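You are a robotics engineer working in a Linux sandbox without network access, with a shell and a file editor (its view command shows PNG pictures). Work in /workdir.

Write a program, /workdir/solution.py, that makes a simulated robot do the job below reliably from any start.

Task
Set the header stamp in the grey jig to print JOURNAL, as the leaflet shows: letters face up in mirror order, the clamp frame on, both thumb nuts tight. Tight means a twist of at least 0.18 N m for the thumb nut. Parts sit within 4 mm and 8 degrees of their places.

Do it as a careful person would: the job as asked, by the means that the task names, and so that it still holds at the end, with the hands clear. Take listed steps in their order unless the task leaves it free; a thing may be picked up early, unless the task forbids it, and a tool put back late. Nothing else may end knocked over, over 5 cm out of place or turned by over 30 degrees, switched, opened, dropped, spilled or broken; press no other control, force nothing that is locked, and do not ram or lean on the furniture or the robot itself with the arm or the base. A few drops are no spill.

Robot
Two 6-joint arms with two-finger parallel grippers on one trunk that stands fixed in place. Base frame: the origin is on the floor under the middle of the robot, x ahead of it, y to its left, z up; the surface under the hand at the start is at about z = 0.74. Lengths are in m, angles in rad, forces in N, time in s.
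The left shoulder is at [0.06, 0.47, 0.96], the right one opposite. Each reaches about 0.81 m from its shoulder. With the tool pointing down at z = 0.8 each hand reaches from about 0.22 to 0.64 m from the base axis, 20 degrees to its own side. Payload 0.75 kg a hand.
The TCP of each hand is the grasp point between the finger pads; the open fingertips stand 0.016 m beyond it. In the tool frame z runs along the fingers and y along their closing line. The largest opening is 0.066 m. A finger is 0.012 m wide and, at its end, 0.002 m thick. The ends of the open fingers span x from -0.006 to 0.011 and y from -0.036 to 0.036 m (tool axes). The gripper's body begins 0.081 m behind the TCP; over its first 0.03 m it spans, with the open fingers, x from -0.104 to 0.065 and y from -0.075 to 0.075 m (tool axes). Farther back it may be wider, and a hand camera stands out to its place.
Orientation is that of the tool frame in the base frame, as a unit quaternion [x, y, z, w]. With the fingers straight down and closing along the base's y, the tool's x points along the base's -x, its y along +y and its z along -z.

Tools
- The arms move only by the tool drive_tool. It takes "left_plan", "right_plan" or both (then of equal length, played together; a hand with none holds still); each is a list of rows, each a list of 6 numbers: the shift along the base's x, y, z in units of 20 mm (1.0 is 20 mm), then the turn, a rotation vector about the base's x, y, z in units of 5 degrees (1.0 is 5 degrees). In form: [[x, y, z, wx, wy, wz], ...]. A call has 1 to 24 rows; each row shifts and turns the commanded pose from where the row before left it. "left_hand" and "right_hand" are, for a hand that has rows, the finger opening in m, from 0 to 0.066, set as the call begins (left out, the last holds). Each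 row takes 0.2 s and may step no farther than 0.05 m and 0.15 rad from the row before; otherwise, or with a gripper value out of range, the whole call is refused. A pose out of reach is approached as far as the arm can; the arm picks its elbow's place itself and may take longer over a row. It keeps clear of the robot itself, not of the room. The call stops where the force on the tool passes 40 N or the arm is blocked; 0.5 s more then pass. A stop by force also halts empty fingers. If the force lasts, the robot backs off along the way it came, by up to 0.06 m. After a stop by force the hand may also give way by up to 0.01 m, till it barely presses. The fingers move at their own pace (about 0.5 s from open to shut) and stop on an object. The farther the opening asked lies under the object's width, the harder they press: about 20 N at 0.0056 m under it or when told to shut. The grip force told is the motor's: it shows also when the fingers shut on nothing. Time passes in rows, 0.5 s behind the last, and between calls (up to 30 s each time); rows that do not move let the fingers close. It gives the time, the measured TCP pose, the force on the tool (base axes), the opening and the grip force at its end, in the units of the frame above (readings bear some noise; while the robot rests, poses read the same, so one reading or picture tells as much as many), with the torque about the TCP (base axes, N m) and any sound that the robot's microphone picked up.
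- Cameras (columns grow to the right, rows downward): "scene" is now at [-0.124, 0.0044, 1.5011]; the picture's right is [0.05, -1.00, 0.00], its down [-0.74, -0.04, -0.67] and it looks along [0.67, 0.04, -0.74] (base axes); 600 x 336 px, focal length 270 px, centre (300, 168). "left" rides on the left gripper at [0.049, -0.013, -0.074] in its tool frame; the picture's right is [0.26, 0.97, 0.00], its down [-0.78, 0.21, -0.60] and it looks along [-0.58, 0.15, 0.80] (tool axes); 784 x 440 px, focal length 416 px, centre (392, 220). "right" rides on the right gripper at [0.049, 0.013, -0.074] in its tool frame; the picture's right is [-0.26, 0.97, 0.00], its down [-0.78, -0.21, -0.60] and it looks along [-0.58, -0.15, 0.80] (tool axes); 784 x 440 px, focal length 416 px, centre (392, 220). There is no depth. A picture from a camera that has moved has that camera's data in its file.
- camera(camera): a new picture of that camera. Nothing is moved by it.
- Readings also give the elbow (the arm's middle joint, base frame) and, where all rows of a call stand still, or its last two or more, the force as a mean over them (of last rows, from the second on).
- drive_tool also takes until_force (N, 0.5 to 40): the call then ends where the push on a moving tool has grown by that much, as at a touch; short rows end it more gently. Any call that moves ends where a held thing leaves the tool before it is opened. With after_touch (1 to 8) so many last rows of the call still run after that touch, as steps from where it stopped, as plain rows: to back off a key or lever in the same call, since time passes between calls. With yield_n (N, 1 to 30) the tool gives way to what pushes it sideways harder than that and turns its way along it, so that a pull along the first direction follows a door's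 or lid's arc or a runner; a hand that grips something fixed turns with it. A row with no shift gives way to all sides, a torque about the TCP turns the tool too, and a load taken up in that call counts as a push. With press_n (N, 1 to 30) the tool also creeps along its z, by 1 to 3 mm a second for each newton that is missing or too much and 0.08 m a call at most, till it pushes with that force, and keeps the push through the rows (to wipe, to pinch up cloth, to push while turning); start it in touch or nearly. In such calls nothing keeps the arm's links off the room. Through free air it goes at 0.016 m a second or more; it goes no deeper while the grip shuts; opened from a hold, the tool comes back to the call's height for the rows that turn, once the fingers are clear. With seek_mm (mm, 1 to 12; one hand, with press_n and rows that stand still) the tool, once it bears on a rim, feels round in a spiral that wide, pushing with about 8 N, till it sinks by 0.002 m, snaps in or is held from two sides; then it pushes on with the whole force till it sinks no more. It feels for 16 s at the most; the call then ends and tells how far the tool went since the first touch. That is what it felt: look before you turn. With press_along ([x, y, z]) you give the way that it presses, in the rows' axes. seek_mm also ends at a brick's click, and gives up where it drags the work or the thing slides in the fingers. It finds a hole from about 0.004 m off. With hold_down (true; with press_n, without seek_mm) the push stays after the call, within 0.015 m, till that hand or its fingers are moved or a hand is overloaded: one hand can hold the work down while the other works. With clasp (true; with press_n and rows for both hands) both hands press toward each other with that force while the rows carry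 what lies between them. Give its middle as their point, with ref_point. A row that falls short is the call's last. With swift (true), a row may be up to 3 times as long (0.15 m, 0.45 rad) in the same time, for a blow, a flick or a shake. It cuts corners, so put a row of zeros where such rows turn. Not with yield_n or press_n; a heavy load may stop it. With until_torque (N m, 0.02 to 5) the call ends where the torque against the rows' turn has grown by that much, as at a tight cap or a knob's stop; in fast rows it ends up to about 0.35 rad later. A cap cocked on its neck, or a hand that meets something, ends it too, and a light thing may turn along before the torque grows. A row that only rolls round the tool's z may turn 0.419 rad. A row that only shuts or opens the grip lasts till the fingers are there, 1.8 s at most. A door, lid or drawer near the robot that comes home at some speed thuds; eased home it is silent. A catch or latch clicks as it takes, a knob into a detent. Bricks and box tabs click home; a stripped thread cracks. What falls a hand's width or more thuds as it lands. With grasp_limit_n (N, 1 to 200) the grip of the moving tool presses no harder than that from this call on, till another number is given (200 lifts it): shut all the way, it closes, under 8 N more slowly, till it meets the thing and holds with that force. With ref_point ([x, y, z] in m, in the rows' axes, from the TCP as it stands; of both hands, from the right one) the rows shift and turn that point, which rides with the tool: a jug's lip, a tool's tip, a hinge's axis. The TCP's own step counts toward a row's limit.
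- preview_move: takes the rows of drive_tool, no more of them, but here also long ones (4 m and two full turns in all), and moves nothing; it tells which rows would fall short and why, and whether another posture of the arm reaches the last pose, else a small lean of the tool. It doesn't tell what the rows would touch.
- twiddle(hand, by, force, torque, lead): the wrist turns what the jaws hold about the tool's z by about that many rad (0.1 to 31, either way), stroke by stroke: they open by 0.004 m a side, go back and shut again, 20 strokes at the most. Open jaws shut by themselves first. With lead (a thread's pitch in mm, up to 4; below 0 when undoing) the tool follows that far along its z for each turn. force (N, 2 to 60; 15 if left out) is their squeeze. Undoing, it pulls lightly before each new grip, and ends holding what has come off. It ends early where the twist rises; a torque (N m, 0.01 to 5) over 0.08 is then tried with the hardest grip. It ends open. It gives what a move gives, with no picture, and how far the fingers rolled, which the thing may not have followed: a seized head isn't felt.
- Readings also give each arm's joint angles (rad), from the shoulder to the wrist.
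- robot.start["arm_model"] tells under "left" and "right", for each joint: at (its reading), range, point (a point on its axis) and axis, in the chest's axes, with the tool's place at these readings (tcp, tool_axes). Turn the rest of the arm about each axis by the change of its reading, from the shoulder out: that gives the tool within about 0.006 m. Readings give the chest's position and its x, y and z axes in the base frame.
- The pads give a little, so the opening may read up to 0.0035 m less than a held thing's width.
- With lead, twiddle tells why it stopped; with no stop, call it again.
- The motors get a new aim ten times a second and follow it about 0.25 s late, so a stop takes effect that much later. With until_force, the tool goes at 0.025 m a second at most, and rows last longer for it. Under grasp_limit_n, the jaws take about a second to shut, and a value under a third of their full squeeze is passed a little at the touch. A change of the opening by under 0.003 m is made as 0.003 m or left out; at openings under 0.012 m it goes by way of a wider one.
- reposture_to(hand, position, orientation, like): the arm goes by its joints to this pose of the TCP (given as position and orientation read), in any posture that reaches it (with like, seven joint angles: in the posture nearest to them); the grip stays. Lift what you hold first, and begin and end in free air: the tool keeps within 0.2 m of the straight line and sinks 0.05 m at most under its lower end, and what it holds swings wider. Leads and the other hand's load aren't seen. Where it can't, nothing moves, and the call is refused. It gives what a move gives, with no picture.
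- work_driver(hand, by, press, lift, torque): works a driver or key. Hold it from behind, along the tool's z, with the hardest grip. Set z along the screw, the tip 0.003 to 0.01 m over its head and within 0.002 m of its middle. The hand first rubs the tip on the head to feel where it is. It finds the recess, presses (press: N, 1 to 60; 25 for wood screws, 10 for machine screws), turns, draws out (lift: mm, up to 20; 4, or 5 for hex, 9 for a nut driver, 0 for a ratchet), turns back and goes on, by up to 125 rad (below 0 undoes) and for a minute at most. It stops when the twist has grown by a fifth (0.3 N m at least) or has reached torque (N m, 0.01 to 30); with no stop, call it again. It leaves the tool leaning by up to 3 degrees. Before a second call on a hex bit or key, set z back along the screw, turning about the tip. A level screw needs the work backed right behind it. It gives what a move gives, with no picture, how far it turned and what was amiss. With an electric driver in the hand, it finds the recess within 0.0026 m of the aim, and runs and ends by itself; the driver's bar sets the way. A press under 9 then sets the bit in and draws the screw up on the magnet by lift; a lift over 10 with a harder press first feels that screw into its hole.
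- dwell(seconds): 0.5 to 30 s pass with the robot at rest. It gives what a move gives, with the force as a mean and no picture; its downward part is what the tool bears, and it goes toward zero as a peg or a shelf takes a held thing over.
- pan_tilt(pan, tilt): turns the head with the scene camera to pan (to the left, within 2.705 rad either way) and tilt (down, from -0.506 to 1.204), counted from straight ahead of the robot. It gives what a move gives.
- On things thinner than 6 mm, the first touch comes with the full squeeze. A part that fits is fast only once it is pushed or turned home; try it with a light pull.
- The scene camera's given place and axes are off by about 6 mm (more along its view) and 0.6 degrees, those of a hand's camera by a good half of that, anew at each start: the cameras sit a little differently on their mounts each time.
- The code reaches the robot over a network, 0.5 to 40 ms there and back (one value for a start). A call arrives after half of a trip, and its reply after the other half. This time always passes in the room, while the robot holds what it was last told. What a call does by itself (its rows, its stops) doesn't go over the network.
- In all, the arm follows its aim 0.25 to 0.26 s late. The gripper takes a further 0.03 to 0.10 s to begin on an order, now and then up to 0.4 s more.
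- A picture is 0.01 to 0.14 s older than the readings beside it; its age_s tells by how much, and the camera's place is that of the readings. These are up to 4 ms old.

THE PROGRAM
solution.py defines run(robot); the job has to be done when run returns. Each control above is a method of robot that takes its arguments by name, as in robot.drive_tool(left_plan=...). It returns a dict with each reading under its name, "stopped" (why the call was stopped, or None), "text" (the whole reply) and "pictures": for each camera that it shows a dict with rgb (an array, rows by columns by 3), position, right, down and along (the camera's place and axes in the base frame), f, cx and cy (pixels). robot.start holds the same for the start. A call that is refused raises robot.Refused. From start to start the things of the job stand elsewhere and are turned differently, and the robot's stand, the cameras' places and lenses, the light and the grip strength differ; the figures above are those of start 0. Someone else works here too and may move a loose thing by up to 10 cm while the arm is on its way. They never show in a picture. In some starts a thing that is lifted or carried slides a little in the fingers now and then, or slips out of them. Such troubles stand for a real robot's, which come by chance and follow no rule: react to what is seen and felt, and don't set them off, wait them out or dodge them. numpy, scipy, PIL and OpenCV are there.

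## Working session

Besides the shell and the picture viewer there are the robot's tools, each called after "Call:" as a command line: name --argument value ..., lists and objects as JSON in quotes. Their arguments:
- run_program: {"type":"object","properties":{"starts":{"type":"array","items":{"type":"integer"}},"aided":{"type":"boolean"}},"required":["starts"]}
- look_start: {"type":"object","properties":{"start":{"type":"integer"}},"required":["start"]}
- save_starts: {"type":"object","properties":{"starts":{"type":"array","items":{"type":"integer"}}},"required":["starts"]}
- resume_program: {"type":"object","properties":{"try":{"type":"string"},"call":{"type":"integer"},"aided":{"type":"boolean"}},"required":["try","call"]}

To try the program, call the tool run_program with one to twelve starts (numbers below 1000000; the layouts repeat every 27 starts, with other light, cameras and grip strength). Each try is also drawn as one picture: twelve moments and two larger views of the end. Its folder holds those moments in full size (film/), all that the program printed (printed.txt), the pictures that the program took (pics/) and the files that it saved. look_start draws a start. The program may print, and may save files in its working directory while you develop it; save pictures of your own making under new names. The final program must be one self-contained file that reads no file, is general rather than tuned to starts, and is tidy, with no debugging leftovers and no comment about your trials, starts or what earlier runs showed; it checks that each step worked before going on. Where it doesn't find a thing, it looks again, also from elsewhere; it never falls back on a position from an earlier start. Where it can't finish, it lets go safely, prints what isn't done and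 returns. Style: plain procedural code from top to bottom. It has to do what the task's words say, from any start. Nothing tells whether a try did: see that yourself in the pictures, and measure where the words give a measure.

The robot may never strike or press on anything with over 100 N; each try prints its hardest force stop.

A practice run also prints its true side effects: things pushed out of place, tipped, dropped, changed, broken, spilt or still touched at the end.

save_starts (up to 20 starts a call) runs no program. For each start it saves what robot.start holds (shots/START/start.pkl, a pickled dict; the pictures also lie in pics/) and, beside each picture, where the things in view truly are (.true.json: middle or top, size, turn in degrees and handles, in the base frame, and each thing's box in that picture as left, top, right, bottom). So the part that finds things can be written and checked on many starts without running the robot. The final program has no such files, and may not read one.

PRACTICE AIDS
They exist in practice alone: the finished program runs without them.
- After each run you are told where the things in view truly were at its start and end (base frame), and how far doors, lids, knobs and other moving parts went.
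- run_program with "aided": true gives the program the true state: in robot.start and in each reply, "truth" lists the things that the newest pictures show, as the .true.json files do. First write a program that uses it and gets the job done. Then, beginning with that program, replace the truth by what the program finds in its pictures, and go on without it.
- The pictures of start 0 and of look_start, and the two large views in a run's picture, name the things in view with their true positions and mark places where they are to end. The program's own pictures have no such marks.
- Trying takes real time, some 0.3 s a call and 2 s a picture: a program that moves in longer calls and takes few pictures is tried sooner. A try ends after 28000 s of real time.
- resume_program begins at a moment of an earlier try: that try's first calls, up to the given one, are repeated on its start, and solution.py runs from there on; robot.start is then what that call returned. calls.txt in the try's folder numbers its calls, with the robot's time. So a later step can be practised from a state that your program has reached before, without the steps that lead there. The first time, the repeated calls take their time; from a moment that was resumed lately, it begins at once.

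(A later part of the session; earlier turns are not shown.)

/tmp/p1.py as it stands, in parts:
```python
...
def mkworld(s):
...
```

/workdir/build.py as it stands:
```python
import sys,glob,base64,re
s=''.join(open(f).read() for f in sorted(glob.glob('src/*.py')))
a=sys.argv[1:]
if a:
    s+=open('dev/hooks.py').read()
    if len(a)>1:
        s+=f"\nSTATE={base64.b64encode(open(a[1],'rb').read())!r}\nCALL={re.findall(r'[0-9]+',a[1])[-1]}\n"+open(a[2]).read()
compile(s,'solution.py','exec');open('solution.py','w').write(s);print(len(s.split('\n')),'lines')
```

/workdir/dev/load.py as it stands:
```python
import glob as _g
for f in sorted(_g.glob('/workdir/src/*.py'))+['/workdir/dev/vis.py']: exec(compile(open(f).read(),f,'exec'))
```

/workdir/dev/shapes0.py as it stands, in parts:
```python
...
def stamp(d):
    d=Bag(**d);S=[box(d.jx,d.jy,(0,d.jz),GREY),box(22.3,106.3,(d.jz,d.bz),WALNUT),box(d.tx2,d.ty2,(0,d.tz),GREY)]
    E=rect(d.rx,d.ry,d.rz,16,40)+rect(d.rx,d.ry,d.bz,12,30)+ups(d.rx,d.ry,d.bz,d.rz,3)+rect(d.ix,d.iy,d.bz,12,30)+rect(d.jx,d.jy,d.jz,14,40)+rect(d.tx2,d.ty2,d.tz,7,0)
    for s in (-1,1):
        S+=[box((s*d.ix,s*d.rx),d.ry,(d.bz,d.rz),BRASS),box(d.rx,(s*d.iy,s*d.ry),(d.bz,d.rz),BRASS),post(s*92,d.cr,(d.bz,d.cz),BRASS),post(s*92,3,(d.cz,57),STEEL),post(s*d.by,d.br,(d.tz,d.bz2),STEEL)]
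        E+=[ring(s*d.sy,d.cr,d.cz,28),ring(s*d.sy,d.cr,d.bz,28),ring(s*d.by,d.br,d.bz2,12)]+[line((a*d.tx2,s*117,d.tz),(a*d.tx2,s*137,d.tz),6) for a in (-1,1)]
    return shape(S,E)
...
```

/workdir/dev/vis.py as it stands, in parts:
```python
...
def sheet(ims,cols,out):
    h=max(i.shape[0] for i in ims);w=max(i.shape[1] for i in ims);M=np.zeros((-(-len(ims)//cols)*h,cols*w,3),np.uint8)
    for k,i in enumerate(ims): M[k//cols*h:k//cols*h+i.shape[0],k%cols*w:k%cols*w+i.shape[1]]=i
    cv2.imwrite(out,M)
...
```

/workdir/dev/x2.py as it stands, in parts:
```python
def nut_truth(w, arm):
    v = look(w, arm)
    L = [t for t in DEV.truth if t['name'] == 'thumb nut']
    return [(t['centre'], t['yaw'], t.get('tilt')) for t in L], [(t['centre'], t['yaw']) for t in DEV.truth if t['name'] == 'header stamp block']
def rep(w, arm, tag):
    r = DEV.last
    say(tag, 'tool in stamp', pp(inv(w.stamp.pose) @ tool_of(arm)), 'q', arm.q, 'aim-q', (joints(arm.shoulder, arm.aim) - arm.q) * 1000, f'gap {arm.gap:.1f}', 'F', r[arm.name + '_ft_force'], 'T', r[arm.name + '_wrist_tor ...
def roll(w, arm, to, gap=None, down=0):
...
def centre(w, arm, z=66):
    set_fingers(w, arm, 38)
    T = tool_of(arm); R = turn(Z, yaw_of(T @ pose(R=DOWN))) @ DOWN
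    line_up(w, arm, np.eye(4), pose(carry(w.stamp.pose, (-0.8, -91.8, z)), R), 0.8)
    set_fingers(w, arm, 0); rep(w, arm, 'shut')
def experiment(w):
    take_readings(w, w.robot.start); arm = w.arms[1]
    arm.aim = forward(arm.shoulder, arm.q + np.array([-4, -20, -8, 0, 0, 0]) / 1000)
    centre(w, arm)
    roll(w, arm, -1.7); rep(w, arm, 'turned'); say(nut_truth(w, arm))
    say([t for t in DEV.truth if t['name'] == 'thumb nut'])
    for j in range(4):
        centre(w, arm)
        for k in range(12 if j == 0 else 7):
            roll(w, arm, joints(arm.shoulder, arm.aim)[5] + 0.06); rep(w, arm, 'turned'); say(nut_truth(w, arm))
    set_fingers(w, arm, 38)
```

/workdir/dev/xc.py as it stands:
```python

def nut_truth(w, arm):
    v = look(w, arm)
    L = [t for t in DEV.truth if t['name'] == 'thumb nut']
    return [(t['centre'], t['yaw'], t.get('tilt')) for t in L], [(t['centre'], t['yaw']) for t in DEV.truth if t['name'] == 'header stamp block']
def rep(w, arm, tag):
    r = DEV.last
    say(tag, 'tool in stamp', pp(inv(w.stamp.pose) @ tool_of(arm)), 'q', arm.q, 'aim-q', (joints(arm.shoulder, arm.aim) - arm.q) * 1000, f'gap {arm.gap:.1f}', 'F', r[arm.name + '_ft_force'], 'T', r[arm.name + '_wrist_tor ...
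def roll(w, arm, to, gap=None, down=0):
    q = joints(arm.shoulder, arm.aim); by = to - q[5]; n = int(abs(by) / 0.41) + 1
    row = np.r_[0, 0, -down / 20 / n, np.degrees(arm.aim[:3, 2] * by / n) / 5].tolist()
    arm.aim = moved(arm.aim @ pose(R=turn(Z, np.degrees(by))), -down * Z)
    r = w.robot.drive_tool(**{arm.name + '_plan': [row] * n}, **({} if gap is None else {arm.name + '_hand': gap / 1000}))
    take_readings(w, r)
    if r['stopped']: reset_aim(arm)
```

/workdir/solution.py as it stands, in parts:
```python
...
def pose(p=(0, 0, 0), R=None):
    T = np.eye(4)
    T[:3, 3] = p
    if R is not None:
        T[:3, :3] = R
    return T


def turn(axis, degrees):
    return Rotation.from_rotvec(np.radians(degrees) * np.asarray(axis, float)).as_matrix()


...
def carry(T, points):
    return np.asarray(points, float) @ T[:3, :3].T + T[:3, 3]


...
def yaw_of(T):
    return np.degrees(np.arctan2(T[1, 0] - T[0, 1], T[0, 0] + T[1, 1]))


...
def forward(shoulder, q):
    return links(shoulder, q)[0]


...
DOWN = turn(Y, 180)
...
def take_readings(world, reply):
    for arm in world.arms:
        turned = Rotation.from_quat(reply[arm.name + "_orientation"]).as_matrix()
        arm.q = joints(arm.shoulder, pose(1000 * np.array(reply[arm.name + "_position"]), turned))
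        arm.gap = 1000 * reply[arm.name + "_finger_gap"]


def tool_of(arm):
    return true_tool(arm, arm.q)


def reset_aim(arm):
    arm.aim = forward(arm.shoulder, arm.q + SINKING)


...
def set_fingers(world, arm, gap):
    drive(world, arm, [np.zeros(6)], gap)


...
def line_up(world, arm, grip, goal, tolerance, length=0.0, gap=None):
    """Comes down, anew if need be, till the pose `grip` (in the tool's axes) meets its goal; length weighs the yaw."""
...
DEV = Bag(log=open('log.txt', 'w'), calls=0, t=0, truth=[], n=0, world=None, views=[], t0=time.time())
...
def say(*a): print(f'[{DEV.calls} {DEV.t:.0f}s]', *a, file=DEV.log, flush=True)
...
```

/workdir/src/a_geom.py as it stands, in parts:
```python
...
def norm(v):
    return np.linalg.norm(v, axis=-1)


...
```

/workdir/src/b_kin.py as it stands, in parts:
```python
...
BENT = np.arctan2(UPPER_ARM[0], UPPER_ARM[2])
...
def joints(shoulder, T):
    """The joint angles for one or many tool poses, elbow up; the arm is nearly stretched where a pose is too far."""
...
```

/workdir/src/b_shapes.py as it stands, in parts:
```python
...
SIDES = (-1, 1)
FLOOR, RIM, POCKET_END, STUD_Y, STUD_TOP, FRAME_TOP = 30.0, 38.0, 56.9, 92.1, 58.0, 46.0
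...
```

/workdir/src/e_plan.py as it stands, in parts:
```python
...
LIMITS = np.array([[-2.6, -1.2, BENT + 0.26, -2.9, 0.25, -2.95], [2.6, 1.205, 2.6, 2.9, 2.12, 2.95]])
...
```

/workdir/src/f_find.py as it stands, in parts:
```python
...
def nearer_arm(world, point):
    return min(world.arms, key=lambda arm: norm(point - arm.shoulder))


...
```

```bash
cd /workdir; grep -v '  stamp ' runs/013_start1/log.txt | sed -E 's/^\[[0-9]+ [0-9]+s\] //' | awk '/^\(\[/{printf "   %s\n", substr($0,1,45); next} {printf "\n%s", $0}' | sed -E 's/tool in stamp//; s/q \[ 0\.[78][^]]* ([-0-9.]+)\]/q5 \1/; s/aim-q \[[^]]* ([-0-9.]+) *\]/lag \1/' | grep -v '^$' | cut -c1-420
```

```text
   fingers 38 -> 38.2 force 0.0
      miss -0.5 -2.8 -2.0 -0.3 0.4 -0.0
      miss 0.6 0.2 2.5 -0.1 0.1 0.2
   line_up True 0.6 0.2 2.5 -0.1 0.1 0.2 z 66.0
   fingers 0 -> 24.8 force 22.1
shut  0.1 -91.8 68.4 174.0 45.7 -0.2 q5 -2.84 lag 2.29 gap 24.8 F [2.2, 2.9, 6.6] T [-0.12, 0.22, -0.04] 22.1
turned  0.2 -91.8 68.0 171.0 -54.6 0.2 q [ 0.8   0.98  0.82 -0.07  1.37 -1.7 ] lag 3.85 gap 24.8 F [-1.8, -2.3, 4.4] T [-0.06, 0.13, 0.0] 22.0   ([([0.465, -0.072, 0.793], -32.0, 0)], [([0.4
[{'name': 'thumb nut', 'centre': [0.465, -0.072, 0.793], 'size': [0.026, 0.026, 0.013], 'yaw': -32.0, 'tilt': 0, 'foot_top_z': [0.786, 0.799]}]
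   fingers 38 -> 38.2 force 0.1
      miss 0.2 -0.4 -0.4 -0.3 -0.0 -0.0
   line_up True 0.2 -0.4 -0.4 -0.3 -0.0 -0.0 z 66.0
   fingers 0 -> 24.8 force 22.2
shut  -0.4 -92.2 65.4 171.1 -55.1 0.2 q [ 0.8   0.98  0.84 -0.07  1.35 -1.7 ] lag -1.34 gap 24.8 F [-4.8, -4.3, 3.8] T [0.07, 0.06, -0.05] 22.2
turned  -0.2 -92.2 65.3 169.4 -59.6 0.3 q5 -1.64 lag 3.77 gap 24.8 F [-10.8, -11.7, 2.1] T [0.34, -0.29, 0.05] 21.6   ([([0.465, -0.072, 0.793], -35.0, 0)], [([0.4
turned  -0.3 -92.2 65.3 167.4 -64.9 0.5 q5 -1.58 lag 0.29 gap 24.8 F [-0.7, -0.3, 4.7] T [-0.06, 0.2, 0.04] 21.7   ([([0.465, -0.072, 0.793], -39.0, 0)], [([0.4
turned  -0.3 -92.2 65.2 165.7 -69.2 0.2 q5 -1.53 lag 10.27 gap 24.8 F [1.5, 2.8, 4.7] T [-0.23, 0.13, 0.03] 22.3   ([([0.465, -0.072, 0.792], -42.0, 0)], [([0.4
turned  -0.3 -92.2 65.3 163.3 -74.6 0.4 q5 -1.46 lag 3.36 gap 24.8 F [1.2, 1.7, 4.0] T [0.01, 0.2, 0.01] 22.2   ([([0.465, -0.072, 0.792], -46.0, 0)], [([0.4
turned  -0.2 -92.2 65.2 161.2 -79.4 0.3 q5 -1.41 lag 6.34 gap 24.8 F [-0.6, -0.6, 4.9] T [-0.12, -0.02, 0.05] 21.8   ([([0.465, -0.072, 0.792], -49.0, 0)], [([0.4
turned  -0.2 -92.2 65.2 158.7 -84.0 0.6 q5 -1.35 lag 6.54 gap 24.8 F [-0.6, -0.2, 5.0] T [0.03, 0.14, 0.04] 22.4   ([([0.465, -0.072, 0.792], -52.0, 0)], [([0.4
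turned  -0.2 -92.2 65.3 156.2 -88.4 0.5 q5 -1.29 lag 9.94 gap 24.8 F [-11.0, -11.6, 1.8] T [0.3, -0.29, 0.09] 22.1   ([([0.465, -0.072, 0.792], -55.0, 0)], [([0.4
turned  0.1 -92.1 64.6 153.2 -93.7 0.5 q5 -1.22 lag 2.7 gap 24.8 F [-2.5, -1.6, 2.4] T [0.26, -0.17, 0.01] 21.6   ([([0.465, -0.072, 0.792], -57.0, 0)], [([0.4
turned  0.0 -92.1 64.7 150.9 -97.3 0.4 q5 -1.18 lag 15.42 gap 24.8 F [-10.0, -10.5, 0.2] T [0.26, -0.24, 0.12] 21.6   ([([0.465, -0.072, 0.792], -60.0, 0)], [([0.4
turned  -0.1 -92.2 63.6 147.2 -103.0 0.5 q [ 0.8   0.99  0.83 -0.07  1.35 -1.1 ] lag -0.04 gap 24.8 F [2.2, 2.8, 4.7] T [0.16, -0.09, -0.04] 21.9   ([([0.465, -0.072, 0.792], -61.0, 0)], [([0.4
turned  -0.1 -92.4 63.7 144.3 -106.5 0.4 q5 -1.05 lag 9.31 gap 24.5 F [-10.3, -10.8, -0.8] T [0.23, -0.23, 0.12] 22.2   ([([0.465, -0.072, 0.792], -61.0, 0)], [([0.4
turned  -0.1 -92.4 63.4 141.4 -110.7 0.5 q5 -0.99 lag 12.91 gap 24.5 F [-3.3, -4.2, 1.9] T [0.27, -0.23, 0.11] 22.1   ([([0.465, -0.072, 0.792], -62.0, 0)], [([0.4
   fingers 38 -> 38.2 force 0.0
      miss 0.6 0.1 0.6 -0.3 -0.0 -0.1
   line_up True 0.6 0.1 0.6 -0.3 -0.0 -0.1 z 66.0
   fingers 0 -> 24.5 force 21.8
shut  -0.4 -91.9 65.5 140.9 -111.3 0.3 q5 -0.98 lag -2.86 gap 24.5 F [-3.2, -3.4, 4.1] T [-0.02, 0.11, -0.03] 21.8
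turned  -0.4 -91.9 65.5 138.7 -114.0 0.6 q5 -0.94 lag 16.74 gap 24.5 F [-1.4, -0.3, 3.8] T [-0.06, 0.2, 0.08] 21.5   ([([0.465, -0.072, 0.792], -65.0, 0)], [([0.4
turned  -0.4 -91.9 65.5 135.3 -118.3 0.4 q5 -0.88 lag 17.35 gap 24.5 F [-6.4, -6.5, 3.1] T [0.16, -0.16, 0.13] 22.4   ([([0.465, -0.072, 0.792], -68.0, 0)], [([0.4
turned  -0.4 -91.9 65.5 131.8 -122.0 0.7 q5 -0.83 lag 19.03 gap 24.5 F [-1.3, -1.6, 4.0] T [-0.06, 0.23, 0.14] 21.6   ([([0.465, -0.072, 0.792], -71.0, 0)], [([0.4
turned  -0.4 -91.9 65.4 128.2 -125.8 0.4 q5 -0.77 lag 22.64 gap 24.5 F [-0.7, -0.7, 3.3] T [-0.2, 0.07, 0.2] 22.4   ([([0.465, -0.072, 0.792], -74.0, 0)], [([0.4
turned  -0.3 -91.9 65.5 124.6 -129.4 0.7 q5 -0.71 lag 24.38 gap 24.5 F [-3.6, -3.5, 3.1] T [0.13, 0.04, 0.23] 21.9   ([([0.465, -0.072, 0.792], -76.0, 0)], [([0.4
turned  -0.3 -92.0 65.4 120.9 -132.9 0.5 q5 -0.66 lag 29.34 gap 24.5 F [-7.5, -7.4, 1.5] T [0.22, -0.17, 0.24] 22.0   ([([0.465, -0.072, 0.792], -79.0, 0)], [([0.4
turned  -0.3 -92.1 65.3 116.7 -136.6 0.8 q5 -0.59 lag 25.35 gap 24.5 F [-2.8, -3.1, 3.2] T [0.1, 0.0, 0.15] 22.5   ([([0.465, -0.072, 0.792], -81.0, 0)], [([0.4
   fingers 38 -> 38.5 force 0.0
      miss -0.3 0.3 0.9 -0.4 0.0 0.0
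   line_up True -0.3 0.3 0.9 -0.4 0.0 0.0 z 66.0
   fingers 0 -> 24.5 force 21.8
shut  -0.3 -91.6 66.3 115.5 -137.9 0.6 q5 -0.57 lag 3.52 gap 24.5 F [2.8, 3.1, 4.8] T [-0.15, 0.29, 0.02] 21.8
turned  -0.2 -91.6 66.3 112.9 -140.0 0.6 q5 -0.54 lag 26.87 gap 24.5 F [-6.5, -7.3, 3.5] T [0.23, -0.08, 0.22] 21.5   ([([0.465, -0.072, 0.792], -83.0, 0)], [([0.4
turned  -0.1 -91.7 66.2 108.7 -143.4 0.6 q5 -0.48 lag 27.36 gap 24.5 F [-7.5, -8.4, 4.1] T [0.23, -0.07, 0.26] 21.5   ([([0.465, -0.072, 0.792], -86.0, 0)], [([0.4
turned  -0.2 -91.7 66.2 103.7 -146.8 0.5 q5 -0.41 lag 20.76 gap 24.5 F [-1.9, -1.8, 5.9] T [0.06, 0.03, 0.19] 22.6   ([([0.465, -0.072, 0.792], -89.0, 0)], [([0.4
turned  -0.1 -91.7 66.1 99.6 -149.8 0.5 q5 -0.35 lag 24.61 gap 24.8 F [3.5, 3.3, 6.3] T [-0.03, 0.19, 0.21] 22.3   ([([0.465, -0.072, 0.792], -92.0, 0)], [([0.4
turned  -0.1 -91.8 66.0 95.2 -152.6 0.7 q5 -0.29 lag 25.45 gap 24.8 F [-7.5, -8.5, 3.9] T [0.26, -0.13, 0.23] 22.1   ([([0.465, -0.072, 0.792], -94.0, 0), ([0.638
turned  -0.1 -91.9 65.9 90.5 -155.4 0.6 q5 -0.23 lag 25.16 gap 24.8 F [-8.2, -8.2, 4.0] T [0.24, -0.14, 0.22] 22.6   ([([0.465, -0.072, 0.792], -95.0, 0), ([0.638
turned  -0.2 -92.0 65.8 85.6 -158.1 0.8 q5 -0.17 lag 22.45 gap 24.8 F [-6.8, -6.2, 4.4] T [0.23, -0.1, 0.17] 22.4   ([([0.465, -0.072, 0.792], -96.0, 0), ([0.638
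   fingers 38 -> 38.2 force 0.0
      miss -1.0 -2.1 -3.6 -0.6 0.3 -0.1
      miss 1.5 0.6 2.2 0.2 -0.2 -0.0
      miss -0.5 0.2 -0.3 0.1 -0.2 0.2
   line_up True -0.5 0.2 -0.3 0.1 -0.2 0.2 z 66.0
   fingers 0 -> 24.8 force 21.6
shut  -0.1 -92.5 65.2 -84.3 158.9 -0.1 q5 -0.16 lag 3.52 gap 24.8 F [-8.8, -9.7, 2.0] T [0.13, -0.02, 0.06] 21.6
turned  -0.3 -92.8 65.1 -80.7 160.9 -0.3 q5 -0.11 lag 17.31 gap 24.8 F [-10.8, -10.8, 2.2] T [0.23, -0.21, 0.11] 22.0   ([([0.465, -0.072, 0.792], -96.0, 0), ([0.638
turned  -0.2 -92.6 64.5 74.4 -163.7 0.2 q5 -0.04 lag 1.02 gap 24.8 F [8.5, 8.3, 8.5] T [-0.16, 0.23, -0.02] 22.0   ([([0.465, -0.072, 0.792], -96.0, 0)], [([0.4
turned  -0.7 -92.7 64.6 70.4 -165.3 0.4 q5 0.01 lag 12.51 gap 24.8 F [-11.4, -11.1, 1.1] T [0.18, -0.14, 0.08] 22.1   ([([0.465, -0.072, 0.792], -97.0, 0)], [([0.4
turned  -0.3 -92.5 63.8 64.7 -167.8 0.3 q5 0.08 lag 3.29 gap 24.5 F [8.3, 9.2, 6.6] T [-0.13, 0.25, -0.04] 21.8   ([([0.465, -0.072, 0.792], -96.0, 0)], [([0.4
turned  -0.3 -92.3 63.7 60.4 -169.4 0.3 q5 0.13 lag 12.57 gap 24.5 F [0.8, 0.4, 3.1] T [0.19, -0.07, 0.09] 21.7   ([([0.465, -0.072, 0.792], -96.0, 0)], [([0.4
turned  -0.4 -92.4 63.6 55.9 -170.9 0.3 q5 0.19 lag 19.96 gap 24.5 F [6.9, 6.8, 4.6] T [-0.13, 0.2, 0.14] 21.8   ([([0.465, -0.072, 0.792], -97.0, 0), ([0.638
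turned  -0.4 -92.6 63.4 51.6 -172.3 0.4 q5 0.24 lag 29.18 gap 24.5 F [7.4, 7.3, 5.7] T [-0.24, 0.26, 0.21] 21.3   ([([0.465, -0.072, 0.792], -97.0, 0), ([0.638
   fingers 38 -> 38.5 force 0.1
END real 142s cpu 6s
```

```bash
cd /workdir; python3 - <<'EOF'
s=open('dev/xc.py').read()
s+='''def centre(w, arm, z=66.5):
    set_fingers(w, arm, 38)
    T = tool_of(arm); R = turn(Z, yaw_of(T @ pose(R=DOWN))) @ DOWN
    line_up(w, arm, np.eye(4), pose(carry(w.stamp.pose, (-0.4, -92, z)), R), 0.8)
    set_fingers(w, arm, 0); rep(w, arm, 'shut')
def twist(w, arm, by, n, torque):
    row = np.r_[0, 0, 0, np.degrees(arm.aim[:3, 2] * by / n) / 5].tolist(); q0 = arm.q[5]; t0 = DEV.t
    r = w.robot.drive_tool(**{arm.name + '_plan': [row] * n}, until_torque=torque)
    take_readings(w, r)
    if r['stopped']: reset_aim(arm)
    else: arm.aim = arm.aim @ pose(R=turn(Z, np.degrees(by)))
    rep(w, arm, f'twist {by} {n} {torque} went {arm.q[5] - q0:.3f} in {DEV.t - t0:.1f}s'); say(nut_truth(w, arm))
'''
open('dev/xc.py','w').write(s)
open('dev/x2.py','w').write(s+'''
def experiment(w):
    take_readings(w, w.robot.start); arm = w.arms[1]
    arm.aim = forward(arm.shoulder, arm.q + np.array([-4, -20, -8, 0, 0, 0]) / 1000)
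    centre(w, arm)
    twist(w, arm, 2.4, 6, 0.08)
    for by, n, tq in ((.4, 4, .15), (.4, 4, .18), (.4, 4, .2), (.4, 4, .22), (.4, 4, .25), (.4, 2, .25), (.4, 4, .28), (.4, 1, .28), (.4, 4, .31), (.4, 8, .31), (.4, 1, .35), (.4, 4, .2), (.4, 4, .25)):
        centre(w, arm); twist(w, arm, by, n, tq)
    set_fingers(w, arm, 38)
''')
EOF
cat > dev/nl.sh <<'EOF'
grep -v '  stamp \|  miss \|fingers ' $1/log.txt | sed -E 's/^\[[0-9]+ [0-9]+s\] //' | awk '/^\(\[/{printf "   %s\n", substr($0,1,45); next} {printf "\n%s", $0}' | sed -E 's/tool in stamp//; s/ q \[ *-?[01]\.[^]]* (-?[0-9.]+) *\] aim/ q5 \1 aim/; s/aim-q \[[^]]* ([-0-9.]+) *\]/lag \1/' | grep -v '^$' | cut -c1-230
EOF
python3 build.py dev runs/010_start1/state_202.pkl dev/x2.py; sed -i 's/^CALL=202/CALL=276/' solution.py
```

```text
1390 lines
```

Call:
resume_program --try "011_start1" --call 276 --aided true

```text
start 1: the program ran to its end; ended at 571 s after 84 calls; force stops 0; side effects: none; picture: runs/014_start1/film.png
truly, at the start (base frame, m): letter block middle [0.488, 0.257, 0.76], turned -97.0 degrees; letter block middle [0.375, -0.215, 0.76], turned -103.0 degrees; letter block middle [0.439, -0.23, 0.76], turned -103.0 degrees; letter block middle [0.363, -0.264, 0.76], turned -103.0 degrees; letter block middle [0.554, 0.248, 0.76], turned -97.0 degrees; letter block middle [0.495, 0.306, 0.76], turned -97.0 degrees; letter block middle [0.56, 0.298, 0.76], turned -97.0 degrees; clamp frame middle [0.551, 0.005, 0.758], turned -98.0 degrees; thumb nut middle [0.638, -0.131, 0.746], turned 76.0 degrees; teal type tray middle [0.524, 0.277, 0.745], turned -97.0 degrees; header stamp block middle [0.465, 0.02, 0.772], turned -90.0 degrees; blue type tray middle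 [0.401, -0.247, 0.745], turned -103.0 degrees; frame rest middle [0.551, 0.005, 0.747], turned -98.0 degrees
truly, at the end (base frame, m): letter block middle [0.465, -0.03, 0.786], turned -90.0 degrees; letter block middle [0.465, -0.015, 0.786], turned -90.0 degrees; letter block middle [0.465, 0.019, 0.786], turned -91.0 degrees; letter block middle [0.465, 0.035, 0.786], turned -91.0 degrees; letter block middle [0.465, 0.053, 0.786], turned -91.0 degrees; letter block middle [0.465, 0.069, 0.786], turned -90.0 degrees; clamp frame middle [0.465, 0.019, 0.782], turned -90.0 degrees; thumb nut middle [0.465, -0.072, 0.792], turned -101.0 degrees; header stamp block middle [0.465, 0.02, 0.772], turned -90.0 degrees; frame rest middle [0.552, 0.005, 0.747], turned -98.0 degrees; blue type tray middle [0.401, -0.247, 0.745], turned -103.0 degrees; header stamp leaflet middle [0.794, -0.019, 0.873], turned -92.0 degrees; teal type tray middle [0.524, 0.277, 0.745], turned -97.0 degrees; fountain pen cap middle [0.428, -0.47, 0.777], turned -90.0 degrees; nib holder middle [0.455, -0.515, 0.767], turned -90.0 degrees; fountain pen cap middle [0.428, -0.515, 0.777], turned -90.0 degrees
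```

```bash
cd /workdir; sh dev/nl.sh runs/014_start1
```

```text
   line_up True -0.4 0.2 1.6 -0.2 0.0 0.4 z 66.5
shut  -0.4 -92.1 68.0 174.0 45.7 0.0 q5 -2.84 lag -0.27 gap 24.8 F [1.7, 2.1, 5.9] T [-0.11, 0.22, 0.06] 21.7
   ! drive_tool stopped in row 6 (right hand): the torque grew by the amount asked; the commanded pose is now the measured one stopped in row 6 (right hand): the torque grew by the amount asked; the commanded pose is now the measu
twist 2.4 6 0.08 went 2.268 in 2.0s  0.0 -92.0 66.5 115.0 -138.1 0.4 q5 -0.57 lag -0. gap 24.5 F [2.0, 2.2, 0.0] T [0.02, -0.11, -0.11] 21.7   ([([0.465, -0.072, 0.792], -84.0, 0)], [([0.4
   line_up False 1.5 1.0 7.5 0.6 -0.3 0.8 z 66.5
shut  0.4 -90.6 73.3 -116.5 136.6 0.2 q5 -0.6 lag 15.95 gap 24.5 F [-4.7, -4.6, 3.2] T [0.08, 0.05, 0.0] 21.7
   ! drive_tool stopped in row 3 (right hand): the torque grew by the amount asked; the commanded pose is now the measured one stopped in row 3 (right hand): the torque grew by the amount asked; the commanded pose is now the measu
twist 0.4 4 0.15 went 0.074 in 1.0s  0.4 -90.7 73.2 -111.5 140.7 -0.1 q5 -0.52 lag 0. gap 24.5 F [-3.7, -3.9, -2.0] T [0.18, -0.14, -0.08] 22.8   ([([0.465, -0.072, 0.792], -86.0, 0)], [([0.4
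   line_up False 1.2 2.3 8.7 0.8 -0.6 0.8 z 66.5
shut  -0.9 -88.4 74.9 -113.0 139.1 0.4 q5 -0.54 lag 13.82 gap 0.0 F [1.5, 1.4, 6.5] T [-0.18, 0.24, -0.02] 15.8
twist 0.4 4 0.18 went 0.399 in 1.3s  1.2 -90.2 75.0 -83.3 158.5 -0.3 q5 -0.15 lag 15.17 gap 0.0 F [-6.0, -6.2, 3.8] T [0.06, -0.05, 0.0] 15.8   ([([0.465, -0.072, 0.792], -86.0, 0), ([0.638
   line_up True 0.2 -0.5 1.4 -0.1 0.0 0.2 z 66.5
shut  -0.8 -92.7 66.9 82.0 -160.0 0.2 q5 -0.13 lag -1.31 gap 24.5 F [-10.8, -9.9, 3.9] T [0.19, -0.17, -0.01] 22.5
twist 0.4 4 0.2 went 0.381 in 1.8s  -1.2 -92.4 65.3 50.6 -172.7 0.7 q5 0.25 lag 17.66 gap 24.8 F [-3.1, -3.5, 4.0] T [0.3, -0.09, 0.2] 21.7   ([([0.465, -0.072, 0.792], -92.0, 0), ([0.638
   line_up True -0.4 -0.4 0.7 -0.3 -0.1 0.1 z 66.5
shut  -1.1 -92.7 66.5 49.5 -172.9 0.5 q5 0.26 lag 2.53 gap 24.8 F [-9.8, -10.0, 4.9] T [0.17, -0.14, 0.05] 22.1
twist 0.4 4 0.22 went 0.379 in 1.7s  -4.2 -92.3 64.9 16.5 -179.0 1.1 q5 0.64 lag 23.23 gap 24.1 F [-6.3, -4.7, 5.5] T [0.14, -0.07, 0.18] 21.4   ([([0.466, -0.071, 0.792], -96.0, 0), ([0.638
   line_up True 0.0 -0.4 0.6 -0.1 -0.2 -0.1 z 66.5
shut  -0.6 -92.2 66.6 -14.0 179.3 -0.1 q5 0.66 lag -2.72 gap 24.5 F [-2.5, -2.2, 4.5] T [-0.04, 0.03, 0.02] 21.9
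twist 0.4 4 0.25 went 0.392 in 2.1s  -2.6 -91.1 65.0 20.7 178.6 -0.5 q5 1.06 lag 4.8 gap 24.5 F [5.2, 4.5, 8.1] T [-0.21, 0.17, 0.05] 22.2   ([([0.466, -0.072, 0.792], -100.0, 0), ([0.63
   line_up True 0.0 0.9 0.4 -0.2 -0.2 0.1 z 66.5
shut  -0.5 -91.4 66.4 21.2 178.6 -0.3 q5 1.06 lag -0.64 gap 24.8 F [3.3, 2.0, 1.8] T [-0.11, 0.11, -0.05] 21.4
twist 0.4 2 0.25 went 0.377 in 0.9s  -2.2 -90.0 66.1 54.0 171.5 -0.2 q5 1.43 lag 22.18 gap 24.5 F [-2.3, -1.4, 1.2] T [-0.17, 0.04, 0.13] 22.1   ([([0.465, -0.072, 0.792], -100.0, 0)], [([0.
   line_up True -0.6 0.4 0.5 -0.2 -0.1 0.0 z 66.5
shut  -1.0 -91.7 66.6 56.0 170.9 -0.3 q5 1.45 lag 0.84 gap 24.8 F [3.0, 2.1, 4.1] T [-0.08, 0.2, 0.0] 21.2
twist 0.4 4 0.28 went 0.374 in 1.7s  -1.0 -91.7 65.6 86.8 157.5 -0.2 q5 1.83 lag 27.04 gap 24.5 F [1.9, 2.9, 5.5] T [-0.08, 0.09, 0.19] 22.3   ([([0.465, -0.072, 0.792], -100.0, 0)], [([0.
   line_up True -0.5 0.4 -0.5 -0.1 0.1 0.0 z 66.5
shut  -0.8 -91.5 65.9 88.5 156.8 -0.2 q5 1.85 lag 2.36 gap 24.5 F [-4.1, -3.5, 4.6] T [-0.09, 0.09, -0.04] 22.6
twist 0.4 1 0.28 went 0.381 in 0.9s  -1.8 -87.2 66.3 115.8 137.5 0.6 q5 2.23 lag 21.78 gap 23.8 F [-1.1, -1.5, 0.1] T [0.11, 0.13, 0.17] 21.9   ([([0.464, -0.073, 0.793], -100.0, 1)], [([0.
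   line_up True -0.4 -0.3 -0.6 -0.3 0.3 0.1 z 66.5
shut  -0.4 -92.0 64.1 -117.6 -136.2 0.3 q5 2.24 lag -0.6 gap 24.5 F [-11.0, -11.6, 1.0] T [0.24, -0.3, -0.02] 22.0
twist 0.4 4 0.31 went 0.380 in 1.7s  0.1 -89.3 63.8 140.8 111.8 0.7 q5 2.62 lag 18.97 gap 24.5 F [6.5, 8.4, 3.7] T [-0.18, 0.1, 0.13] 22.3   ([([0.464, -0.072, 0.793], -100.0, 0)], [([0.
   line_up True 0.2 -0.1 0.7 -0.1 -0.3 0.1 z 66.5
shut  -0.2 -92.2 66.7 141.9 110.3 0.3 q5 2.64 lag -1.17 gap 24.8 F [4.1, 4.2, 6.6] T [-0.14, 0.14, -0.04] 21.9
twist 0.4 8 0.31 went 0.367 in 2.9s  -0.1 -91.3 65.5 159.6 82.6 0.5 q5 3.01 lag 31.37 gap 24.8 F [-6.4, -6.1, 1.9] T [-0.05, 0.11, 0.28] 22.1   ([([0.464, -0.072, 0.792], -101.0, 0)], [([0.
   line_up True -0.2 0.4 0.3 -0.2 -0.1 -0.1 z 66.5
shut  -0.1 -91.9 66.5 161.0 80.0 0.0 q5 3.04 lag -1.26 gap 24.8 F [4.1, 3.1, 5.1] T [-0.12, 0.3, -0.01] 21.3
   ! drive_tool None right hand out of reach, approached as far as the arm can: row 1 (row 1: joint 6 at its end (1 is at the shoulder); short by 0.001 m and 0.367 rad)
twist 0.4 1 0.35 went 0.004 in 0.7s  0.0 -91.8 66.2 161.0 79.8 0.0 q5 3.04 lag -5888.08 gap 24.8 F [0.2, -0.5, 4.2] T [0.03, 0.04, 0.17] 22.2   ([([0.465, -0.072, 0.792], -101.0, 0)], [([0.
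   line_up True 0.3 0.4 0.6 -0.0 -0.1 1.5 z 66.5
shut  -0.1 -91.8 66.6 161.0 80.2 0.0 q5 3.03 lag 12.46 gap 24.8 F [2.4, 3.3, 6.0] T [-0.15, 0.19, 0.03] 22.1
   ! drive_tool None right hand out of reach, approached as far as the arm can: row 1 (row 1: joint 6 at its end (1 is at the shoulder); short by 0.001 m and 0.07 rad)
twist 0.4 4 0.2 went 0.009 in 0.7s  0.0 -91.5 66.5 161.4 79.5 0.0 q5 3.04 lag -5879.74 gap 24.8 F [-1.4, -1.6, 4.3] T [0.09, 0.0, 0.21] 21.9   ([([0.465, -0.072, 0.792], -101.0, 0)], [([0.
   line_up True 0.5 -0.5 0.3 0.2 0.1 12.8 z 66.5
shut  -0.4 -92.8 65.9 -152.4 -95.4 0.2 q5 2.84 lag 130.29 gap 24.5 F [0.9, 1.5, 6.1] T [-0.14, 0.2, 0.06] 22.4
   ! drive_tool None right hand out of reach, approached as far as the arm can: row 3 (row 3: joint 6 at its end (1 is at the shoulder); short by 0.001 m and 0.07 rad)
twist 0.4 4 0.25 went 0.191 in 1.5s  0.3 -90.9 65.8 -160.7 -80.7 -0.3 q5 3.03 lag -5944.21 gap 24.8 F [-8.4, -8.1, 0.6] T [0.14, -0.24, 0.27] 21.8   ([([0.465, -0.072, 0.792], -101.0, 0)], [([0.
END real 164s cpu 3s
```

```bash
cd /workdir; ls /tmp/*.py /tmp/*.pkl shots | tr '\n' ' '; cat /tmp/p1.py
```

```text
/tmp/a.py /tmp/ba.pkl /tmp/ba.py /tmp/f.py /tmp/fits.pkl /tmp/j1.py /tmp/j2.py /tmp/j3.py /tmp/j4.py /tmp/j5.py /tmp/j6.py /tmp/k1.pkl /tmp/k1.py /tmp/k2.py /tmp/k3.py /tmp/k4.pkl /tmp/k4.py /tmp/l1.py /tmp/l2.py /tmp/l3.py /tmp/lay.pkl /tmp/let.pkl /tmp/m1.py /tmp/m2.py /tmp/m3.py /tmp/m4.py /tmp/m5.py /tmp/p1.py /tmp/t1.py /tmp/t2.py /tmp/t3.py /tmp/t4.py /tmp/tab.py /tmp/tab2.py  shots: 0 1 10 11 12 13 14 15 16 17 18 19 2 20 21 22 23 24 25 26 3 4 5 6 7 8 9 exec(open('dev/load.py').read())
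lay=pickle.load(open('/tmp/lay.pkl','rb'))
def mkworld(s):
    w=Bag(parts=new_parts(),rests=[],bare=(GROUND[...,0]>228))
    w.arms=[Bag(name=n,shoulder=np.array([60,470*sd,960.0]),errors=np.zeros(15),slack=PLAY*0,load=None) for n,sd in SHOULDER_SIDE.items()]
    P=lambda t,z:pose((t['centre'][0]*1000,t['centre'][1]*1000,z),turn(Z,t['yaw']+90))
    w.stamp=Bag(pose=pose((515,20,740)));nuts=['first nut','second nut'];ls=[]
    w.parts["first nut"].side, w.parts["second nut"].side = SIDES
    for t in lay[s]:
        if 'stamp block' in t['name']: w.stamp.pose=P(t,740)
        if 'clamp frame' in t['name']: w.parts['frame'].pose=P(t,754);w.rests=[(REST,P(t,754))]
        if 'thumb nut' in t['name'] and nuts: w.parts[nuts.pop(0)].pose=P(t,740)
        if 'tray' in t['name']:
            T=P(t,740);w.bare&=~(np.abs(carry(inv(T),GROUND)[...,:2])<(75,60)).all(-1)
            for n,(x,y) in (dict(J=(-33,-25),A=(-33,25),N=(33,-25),L=(33,25)) if 'teal' in t['name'] else dict(O=(-33,25),R=(-33,-25),U=(33,25))).items(): w.parts[n].pose=T@pose((x,y,4))
    return w
if __name__=='__main__':
  for s in map(int,sys.argv[1:]):
    w=mkworld(s);out=[];t0=time.time()
    for n,p in w.parts.items():
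        p.goal=goal_of(w,p)
        if p.pose is not None:
          txt=n[0]+':'
          for leg in range(3):
            pl=plan_pick(w,p)
            if not np.isfinite(pl.cost): txt+='FAIL';break
            T=p.pose@inv(pl.grip);txt+=f"{pl.arm.name[0]}{pl.cost:.0f}/{np.degrees(np.arccos(-T[2,2])):.0f}"+(f"@{inv(pl.grip)[1,3]+PAD*inv(pl.grip)[1,2]:.0f}" if n=='frame' else '')
            if pl.final: break
            p.pose=pl.place;txt+='>'
          out.append(txt)
        p.pose=p.goal if p.shape is not NUT else moved(p.goal,-12*Z)
    print(s,' '.join(out),f'{time.time()-t0:.0f}s',flush=True)
```

```bash
cd /workdir; sed -i 's/slack=PLAY\*0,//' /tmp/p1.py; cp /tmp/p1.py dev/p1.py; cp /tmp/lay.pkl dev/lay.pkl; sed -i 's#/tmp/lay.pkl#dev/lay.pkl#' dev/p1.py; cat > /tmp/n1.py <<'EOF'
exec(open('dev/p1.py').read().split("if __name__")[0])
for s in range(27):
    w=mkworld(s);o=[]
    for sd in SIDES:
        p=carry(w.stamp.pose,(0,sd*STUD_Y,66))
        a=nearer_arm(w,p);wr=p+200*Z-a.shoulder
        q=joints(a.shoulder,pose(p,DOWN))
        o.append(f'{a.name[0]} reach {norm(wr):.0f} q1 {q[1]:.2f} q2 {q[2]:.2f}')
    f=w.parts['frame'].pose
    print(s,w.stamp.pose[:2,3],o,'frame',None if f is None else (f[:2,3],round(yaw_of(f))),[None if w.parts[n].pose is None else w.parts[n].pose[:2,3] for n in ('first nut','second nut')])
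EOF
python3 /tmp/n1.py; python3 -c "
exec(open('dev/load.py').read());print(BENT,LIMITS)"
```

```text
0 [465. -30.] ['r reach 536 q1 0.81 q2 1.17', 'l reach 577 q1 0.98 q2 0.82'] frame (array([584.,  -6.]), 0) [array([606., 240.]), array([ 385., -163.])]
1 [465.  20.] ['r reach 570 q1 0.95 q2 0.89', 'l reach 542 q1 0.83 q2 1.12'] frame (array([551.,   5.]), -8) [array([ 638., -131.]), None]
2 [515. -30.] ['r reach 575 q1 0.97 q2 0.84', 'l reach 613 q1 1.21 q2 0.37'] frame (array([615., -20.]), 11) [array([662., 248.]), array([435., -70.])]
3 [465.  70.] ['r reach 606 q1 1.21 q2 0.37', 'l reach 511 q1 0.72 q2 1.33'] frame (array([555.,  76.]), -4) [array([629.,  72.]), array([366.,  13.])]
4 [465.  20.] ['r reach 570 q1 0.95 q2 0.89', 'l reach 542 q1 0.83 q2 1.12'] frame (array([570.,  20.]), 0) [array([386.,  69.]), array([ 670., -172.])]
5 [465. 120.] ['l reach 601 q1 1.17 q2 0.45', 'l reach 482 q1 0.64 q2 1.50'] frame (array([555., 113.]), -1) [array([374.,  92.]), array([618., -62.])]
6 [465.  20.] ['r reach 570 q1 0.95 q2 0.89', 'l reach 542 q1 0.83 q2 1.12'] frame (array([544.,  40.]), 1) [array([650., 261.]), None]
7 [465.  20.] ['r reach 570 q1 0.95 q2 0.89', 'l reach 542 q1 0.83 q2 1.12'] frame (array([565.,  -5.]), 0) [array([610., 214.]), array([ 549., -287.])]
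8 [465.  20.] ['r reach 570 q1 0.95 q2 0.89', 'l reach 542 q1 0.83 q2 1.12'] frame (array([554.,  11.]), 2) [array([346.,  71.]), array([390., -20.])]
9 [515. -30.] ['r reach 575 q1 0.97 q2 0.84', 'l reach 613 q1 1.21 q2 0.37'] frame (array([610., -23.]), 7) [array([647., 208.]), array([ 697., -153.])]
10 [465.  20.] ['r reach 570 q1 0.95 q2 0.89', 'l reach 542 q1 0.83 q2 1.12'] frame (array([596.,   9.]), -11) [array([597., 194.]), array([259., -90.])]
11 [465. 120.] ['l reach 601 q1 1.17 q2 0.45', 'l reach 482 q1 0.64 q2 1.50'] frame (array([556., 113.]), -11) [array([552., 395.]), array([616., -50.])]
12 [465.  20.] ['r reach 570 q1 0.95 q2 0.89', 'l reach 542 q1 0.83 q2 1.12'] frame (array([591.,  -2.]), -16) [array([687., 184.]), array([ 246., -146.])]
13 [465.  20.] ['r reach 570 q1 0.95 q2 0.89', 'l reach 542 q1 0.83 q2 1.12'] frame (array([595.,  35.]), 2) [array([ 617., -168.]), array([ 613., -268.])]
14 [515.  20.] ['r reach 606 q1 1.21 q2 0.37', 'l reach 581 q1 1.01 q2 0.78'] frame (array([613.,  -6.]), 2) [array([588., 264.]), array([680., 147.])]
15 [465.  20.] ['r reach 570 q1 0.95 q2 0.89', 'l reach 542 q1 0.83 q2 1.12'] frame (array([612.,  27.]), -15) [array([572., 247.]), None]
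16 [465. -80.] ['r reach 505 q1 0.70 q2 1.37', 'l reach 613 q1 1.21 q2 0.37'] frame (array([543., -61.]), -1) [array([559., 115.]), array([ 609., -140.])]
17 [465. -30.] ['r reach 536 q1 0.81 q2 1.17', 'l reach 577 q1 0.98 q2 0.82'] frame (array([570., -31.]), -13) [array([ 295., -307.]), None]
18 [465. -30.] ['r reach 536 q1 0.81 q2 1.17', 'l reach 577 q1 0.98 q2 0.82'] frame (array([575.,  -8.]), 2) [array([344.,  93.]), array([300., -65.])]
19 [465.  20.] ['r reach 570 q1 0.95 q2 0.89', 'l reach 542 q1 0.83 q2 1.12'] frame (array([563.,  35.]), 5) [array([672., 271.]), array([641.,  54.])]
20 [515.  20.] ['r reach 606 q1 1.21 q2 0.37', 'l reach 581 q1 1.01 q2 0.78'] frame (array([593.,  27.]), 0) [array([390., 149.]), None]
21 [465. -80.] ['r reach 505 q1 0.70 q2 1.37', 'l reach 613 q1 1.21 q2 0.37'] frame (array([558., -64.]), 9) [array([555., 300.]), array([ 652., -279.])]
22 [465. -80.] ['r reach 505 q1 0.70 q2 1.37', 'l reach 613 q1 1.21 q2 0.37'] frame (array([ 586., -110.]), -26) [array([549., 125.]), array([ 359., -227.])]
23 [465. -30.] ['r reach 536 q1 0.81 q2 1.17', 'l reach 577 q1 0.98 q2 0.82'] frame (array([565., -42.]), -11) [array([433., 350.]), array([ 382., -273.])]
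24 [465.  20.] ['r reach 570 q1 0.95 q2 0.89', 'l reach 542 q1 0.83 q2 1.12'] frame (array([570.,   0.]), -5) [array([351., -40.]), array([ 464., -135.])]
25 [465.  20.] ['r reach 570 q1 0.95 q2 0.89', 'l reach 542 q1 0.83 q2 1.12'] frame (array([556.,  15.]), 1) [array([716., 250.]), array([ 619., -267.])]
26 [ 465. -180.] ['r reach 453 q1 0.55 q2 1.65', 'r reach 559 q1 0.90 q2 0.99'] frame (array([ 567., -193.]), -8) [array([ 655., -290.]), array([ 579., -376.])]
0.19739555984988075 [[-2.6  -1.2   0.46 -2.9   0.25 -2.95]
 [ 2.6   1.21  2.6   2.9   2.12  2.95]]
```

```bash
cd /workdir; grep SEATED runs/010_start1/log.txt runs/010_start6/log.txt | cut -d: -f2 | cut -c1-140; cat > /tmp/v1.py <<'EOF'
exec(open('dev/load.py').read())
V=pickle.load(open('runs/010_start1/views.pkl','rb'))
ims=[np.ascontiguousarray(v.rgb[:,:,::-1]) for v in V if v.call in (202,227,246,259)]
sheet(ims,2,'v/a.png')
EOF
python3 /tmp/v1.py
```

```text
[69 152s]  SEATED J True 0.5 -0.5 0.6 -0.1 0.0 -0.1 in stamp 0.5 -51.4 30.6 -0.1 0.0 -0.1
[86 180s]  SEATED O True 0.1 2.1 -0.0 0.1 -0.2 -0.1 in stamp 0.1 -33.9 30.0 0.1 -0.2 -0.1
[101 200s]  SEATED U True -0.1 1.1 -0.0 -0.0 -0.3 0.3 in stamp -0.1 -15.6 30.0 -0.0 -0.3 0.3
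[115 224s]  SEATED R False -101.9 -25.7 -30.6 -0.1 -0.0 -0.0 in stamp -102.0 -25.2 -0.6 -0.1 -0.0 -0.0
[133 252s]  SEATED R True 0.5 -2.7 0.2 0.1 -0.2 -0.2 in stamp 0.5 -1.9 30.2 0.1 -0.2 -0.2
[148 274s]  SEATED N True 0.3 -0.5 -0.2 0.1 0.0 0.0 in stamp 0.3 14.1 29.8 0.1 0.0 0.0
[163 295s]  SEATED A True 0.3 0.5 -0.5 0.2 -0.1 -0.1 in stamp 0.3 31.9 29.5 0.2 -0.1 -0.1
[179 319s]  SEATED L True 0.3 1.8 0.4 -0.2 -0.1 -0.1 in stamp 0.3 49.2 30.4 -0.2 -0.1 -0.1
[202 355s]  SEATED frame True 0.8 0.8 -0.1 0.1 -0.4 -0.0 in stamp 0.8 0.8 37.9 0.1 -0.4 -0.0
[218 383s]  SEATED first nut False -103.7 69.4 -58.3 0.4 0.1 0.2 in stamp -103.8 -22.8 -0.3 0.4 0.1 0.2
[64 142s]  SEATED J True 0.8 -0.3 0.4 -0.1 -0.0 -0.2 in stamp 0.8 -51.2 30.4 -0.1 -0.0 -0.2
[82 170s]  SEATED O False 0.1 3.4 1.0 0.0 -0.4 0.4 in stamp 0.1 -32.6 31.0 0.0 -0.4 0.4
[99 198s]  SEATED O False -106.7 -66.6 -29.3 -0.1 0.3 -150.5 in stamp -107.0 -102.2 0.7 -0.1 0.3 -150.5
[116 226s]  SEATED O False 0.1 3.5 0.8 0.1 -0.0 0.1 in stamp 0.1 -32.5 30.8 0.1 -0.0 0.1
[131 245s]  SEATED O False 0.5 3.4 2.1 -0.6 0.1 0.6 in stamp 0.5 -32.5 32.1 -0.6 0.1 0.6
[148 268s]  SEATED O False -0.1 3.1 0.3 0.1 -0.1 -0.1 in stamp -0.1 -32.8 30.3 0.1 -0.1 -0.1
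[168 300s]  SEATED O True -0.4 0.2 0.7 0.1 -0.1 0.2 in stamp -0.4 -35.8 30.7 0.1 -0.1 0.2
[186 329s]  SEATED U True -0.5 0.8 -1.1 0.1 -0.4 0.3 in stamp -0.5 -17.7 28.9 0.1 -0.4 0.3
[202 351s]  SEATED R True 1.2 0.9 0.4 0.3 -0.1 -0.1 in stamp 1.2 -0.6 30.4 0.3 -0.1 -0.1
[220 382s]  SEATED N True -0.1 -0.3 0.0 0.2 0.3 0.2 in stamp -0.1 15.4 30.0 0.2 0.3 0.2
[235 405s]  SEATED A True 0.2 -0.4 -0.5 0.3 0.4 0.0 in stamp 0.2 32.1 29.5 0.3 0.4 0.0
[250 427s]  SEATED L True -0.7 1.5 0.8 0.0 0.2 0.0 in stamp -0.7 49.5 30.8 0.0 0.2 0.0
[275 465s]  SEATED frame True -0.7 -0.4 0.3 -0.4 -0.2 -0.1 in stamp -0.7 -0.4 38.3 -0.4 -0.2 -0.1
[291 496s]  SEATED first nut False -107.5 67.3 -57.7 0.3 0.0 -0.3 in stamp -107.3 -24.4 0.3 0.3 0.0 -0.3
```

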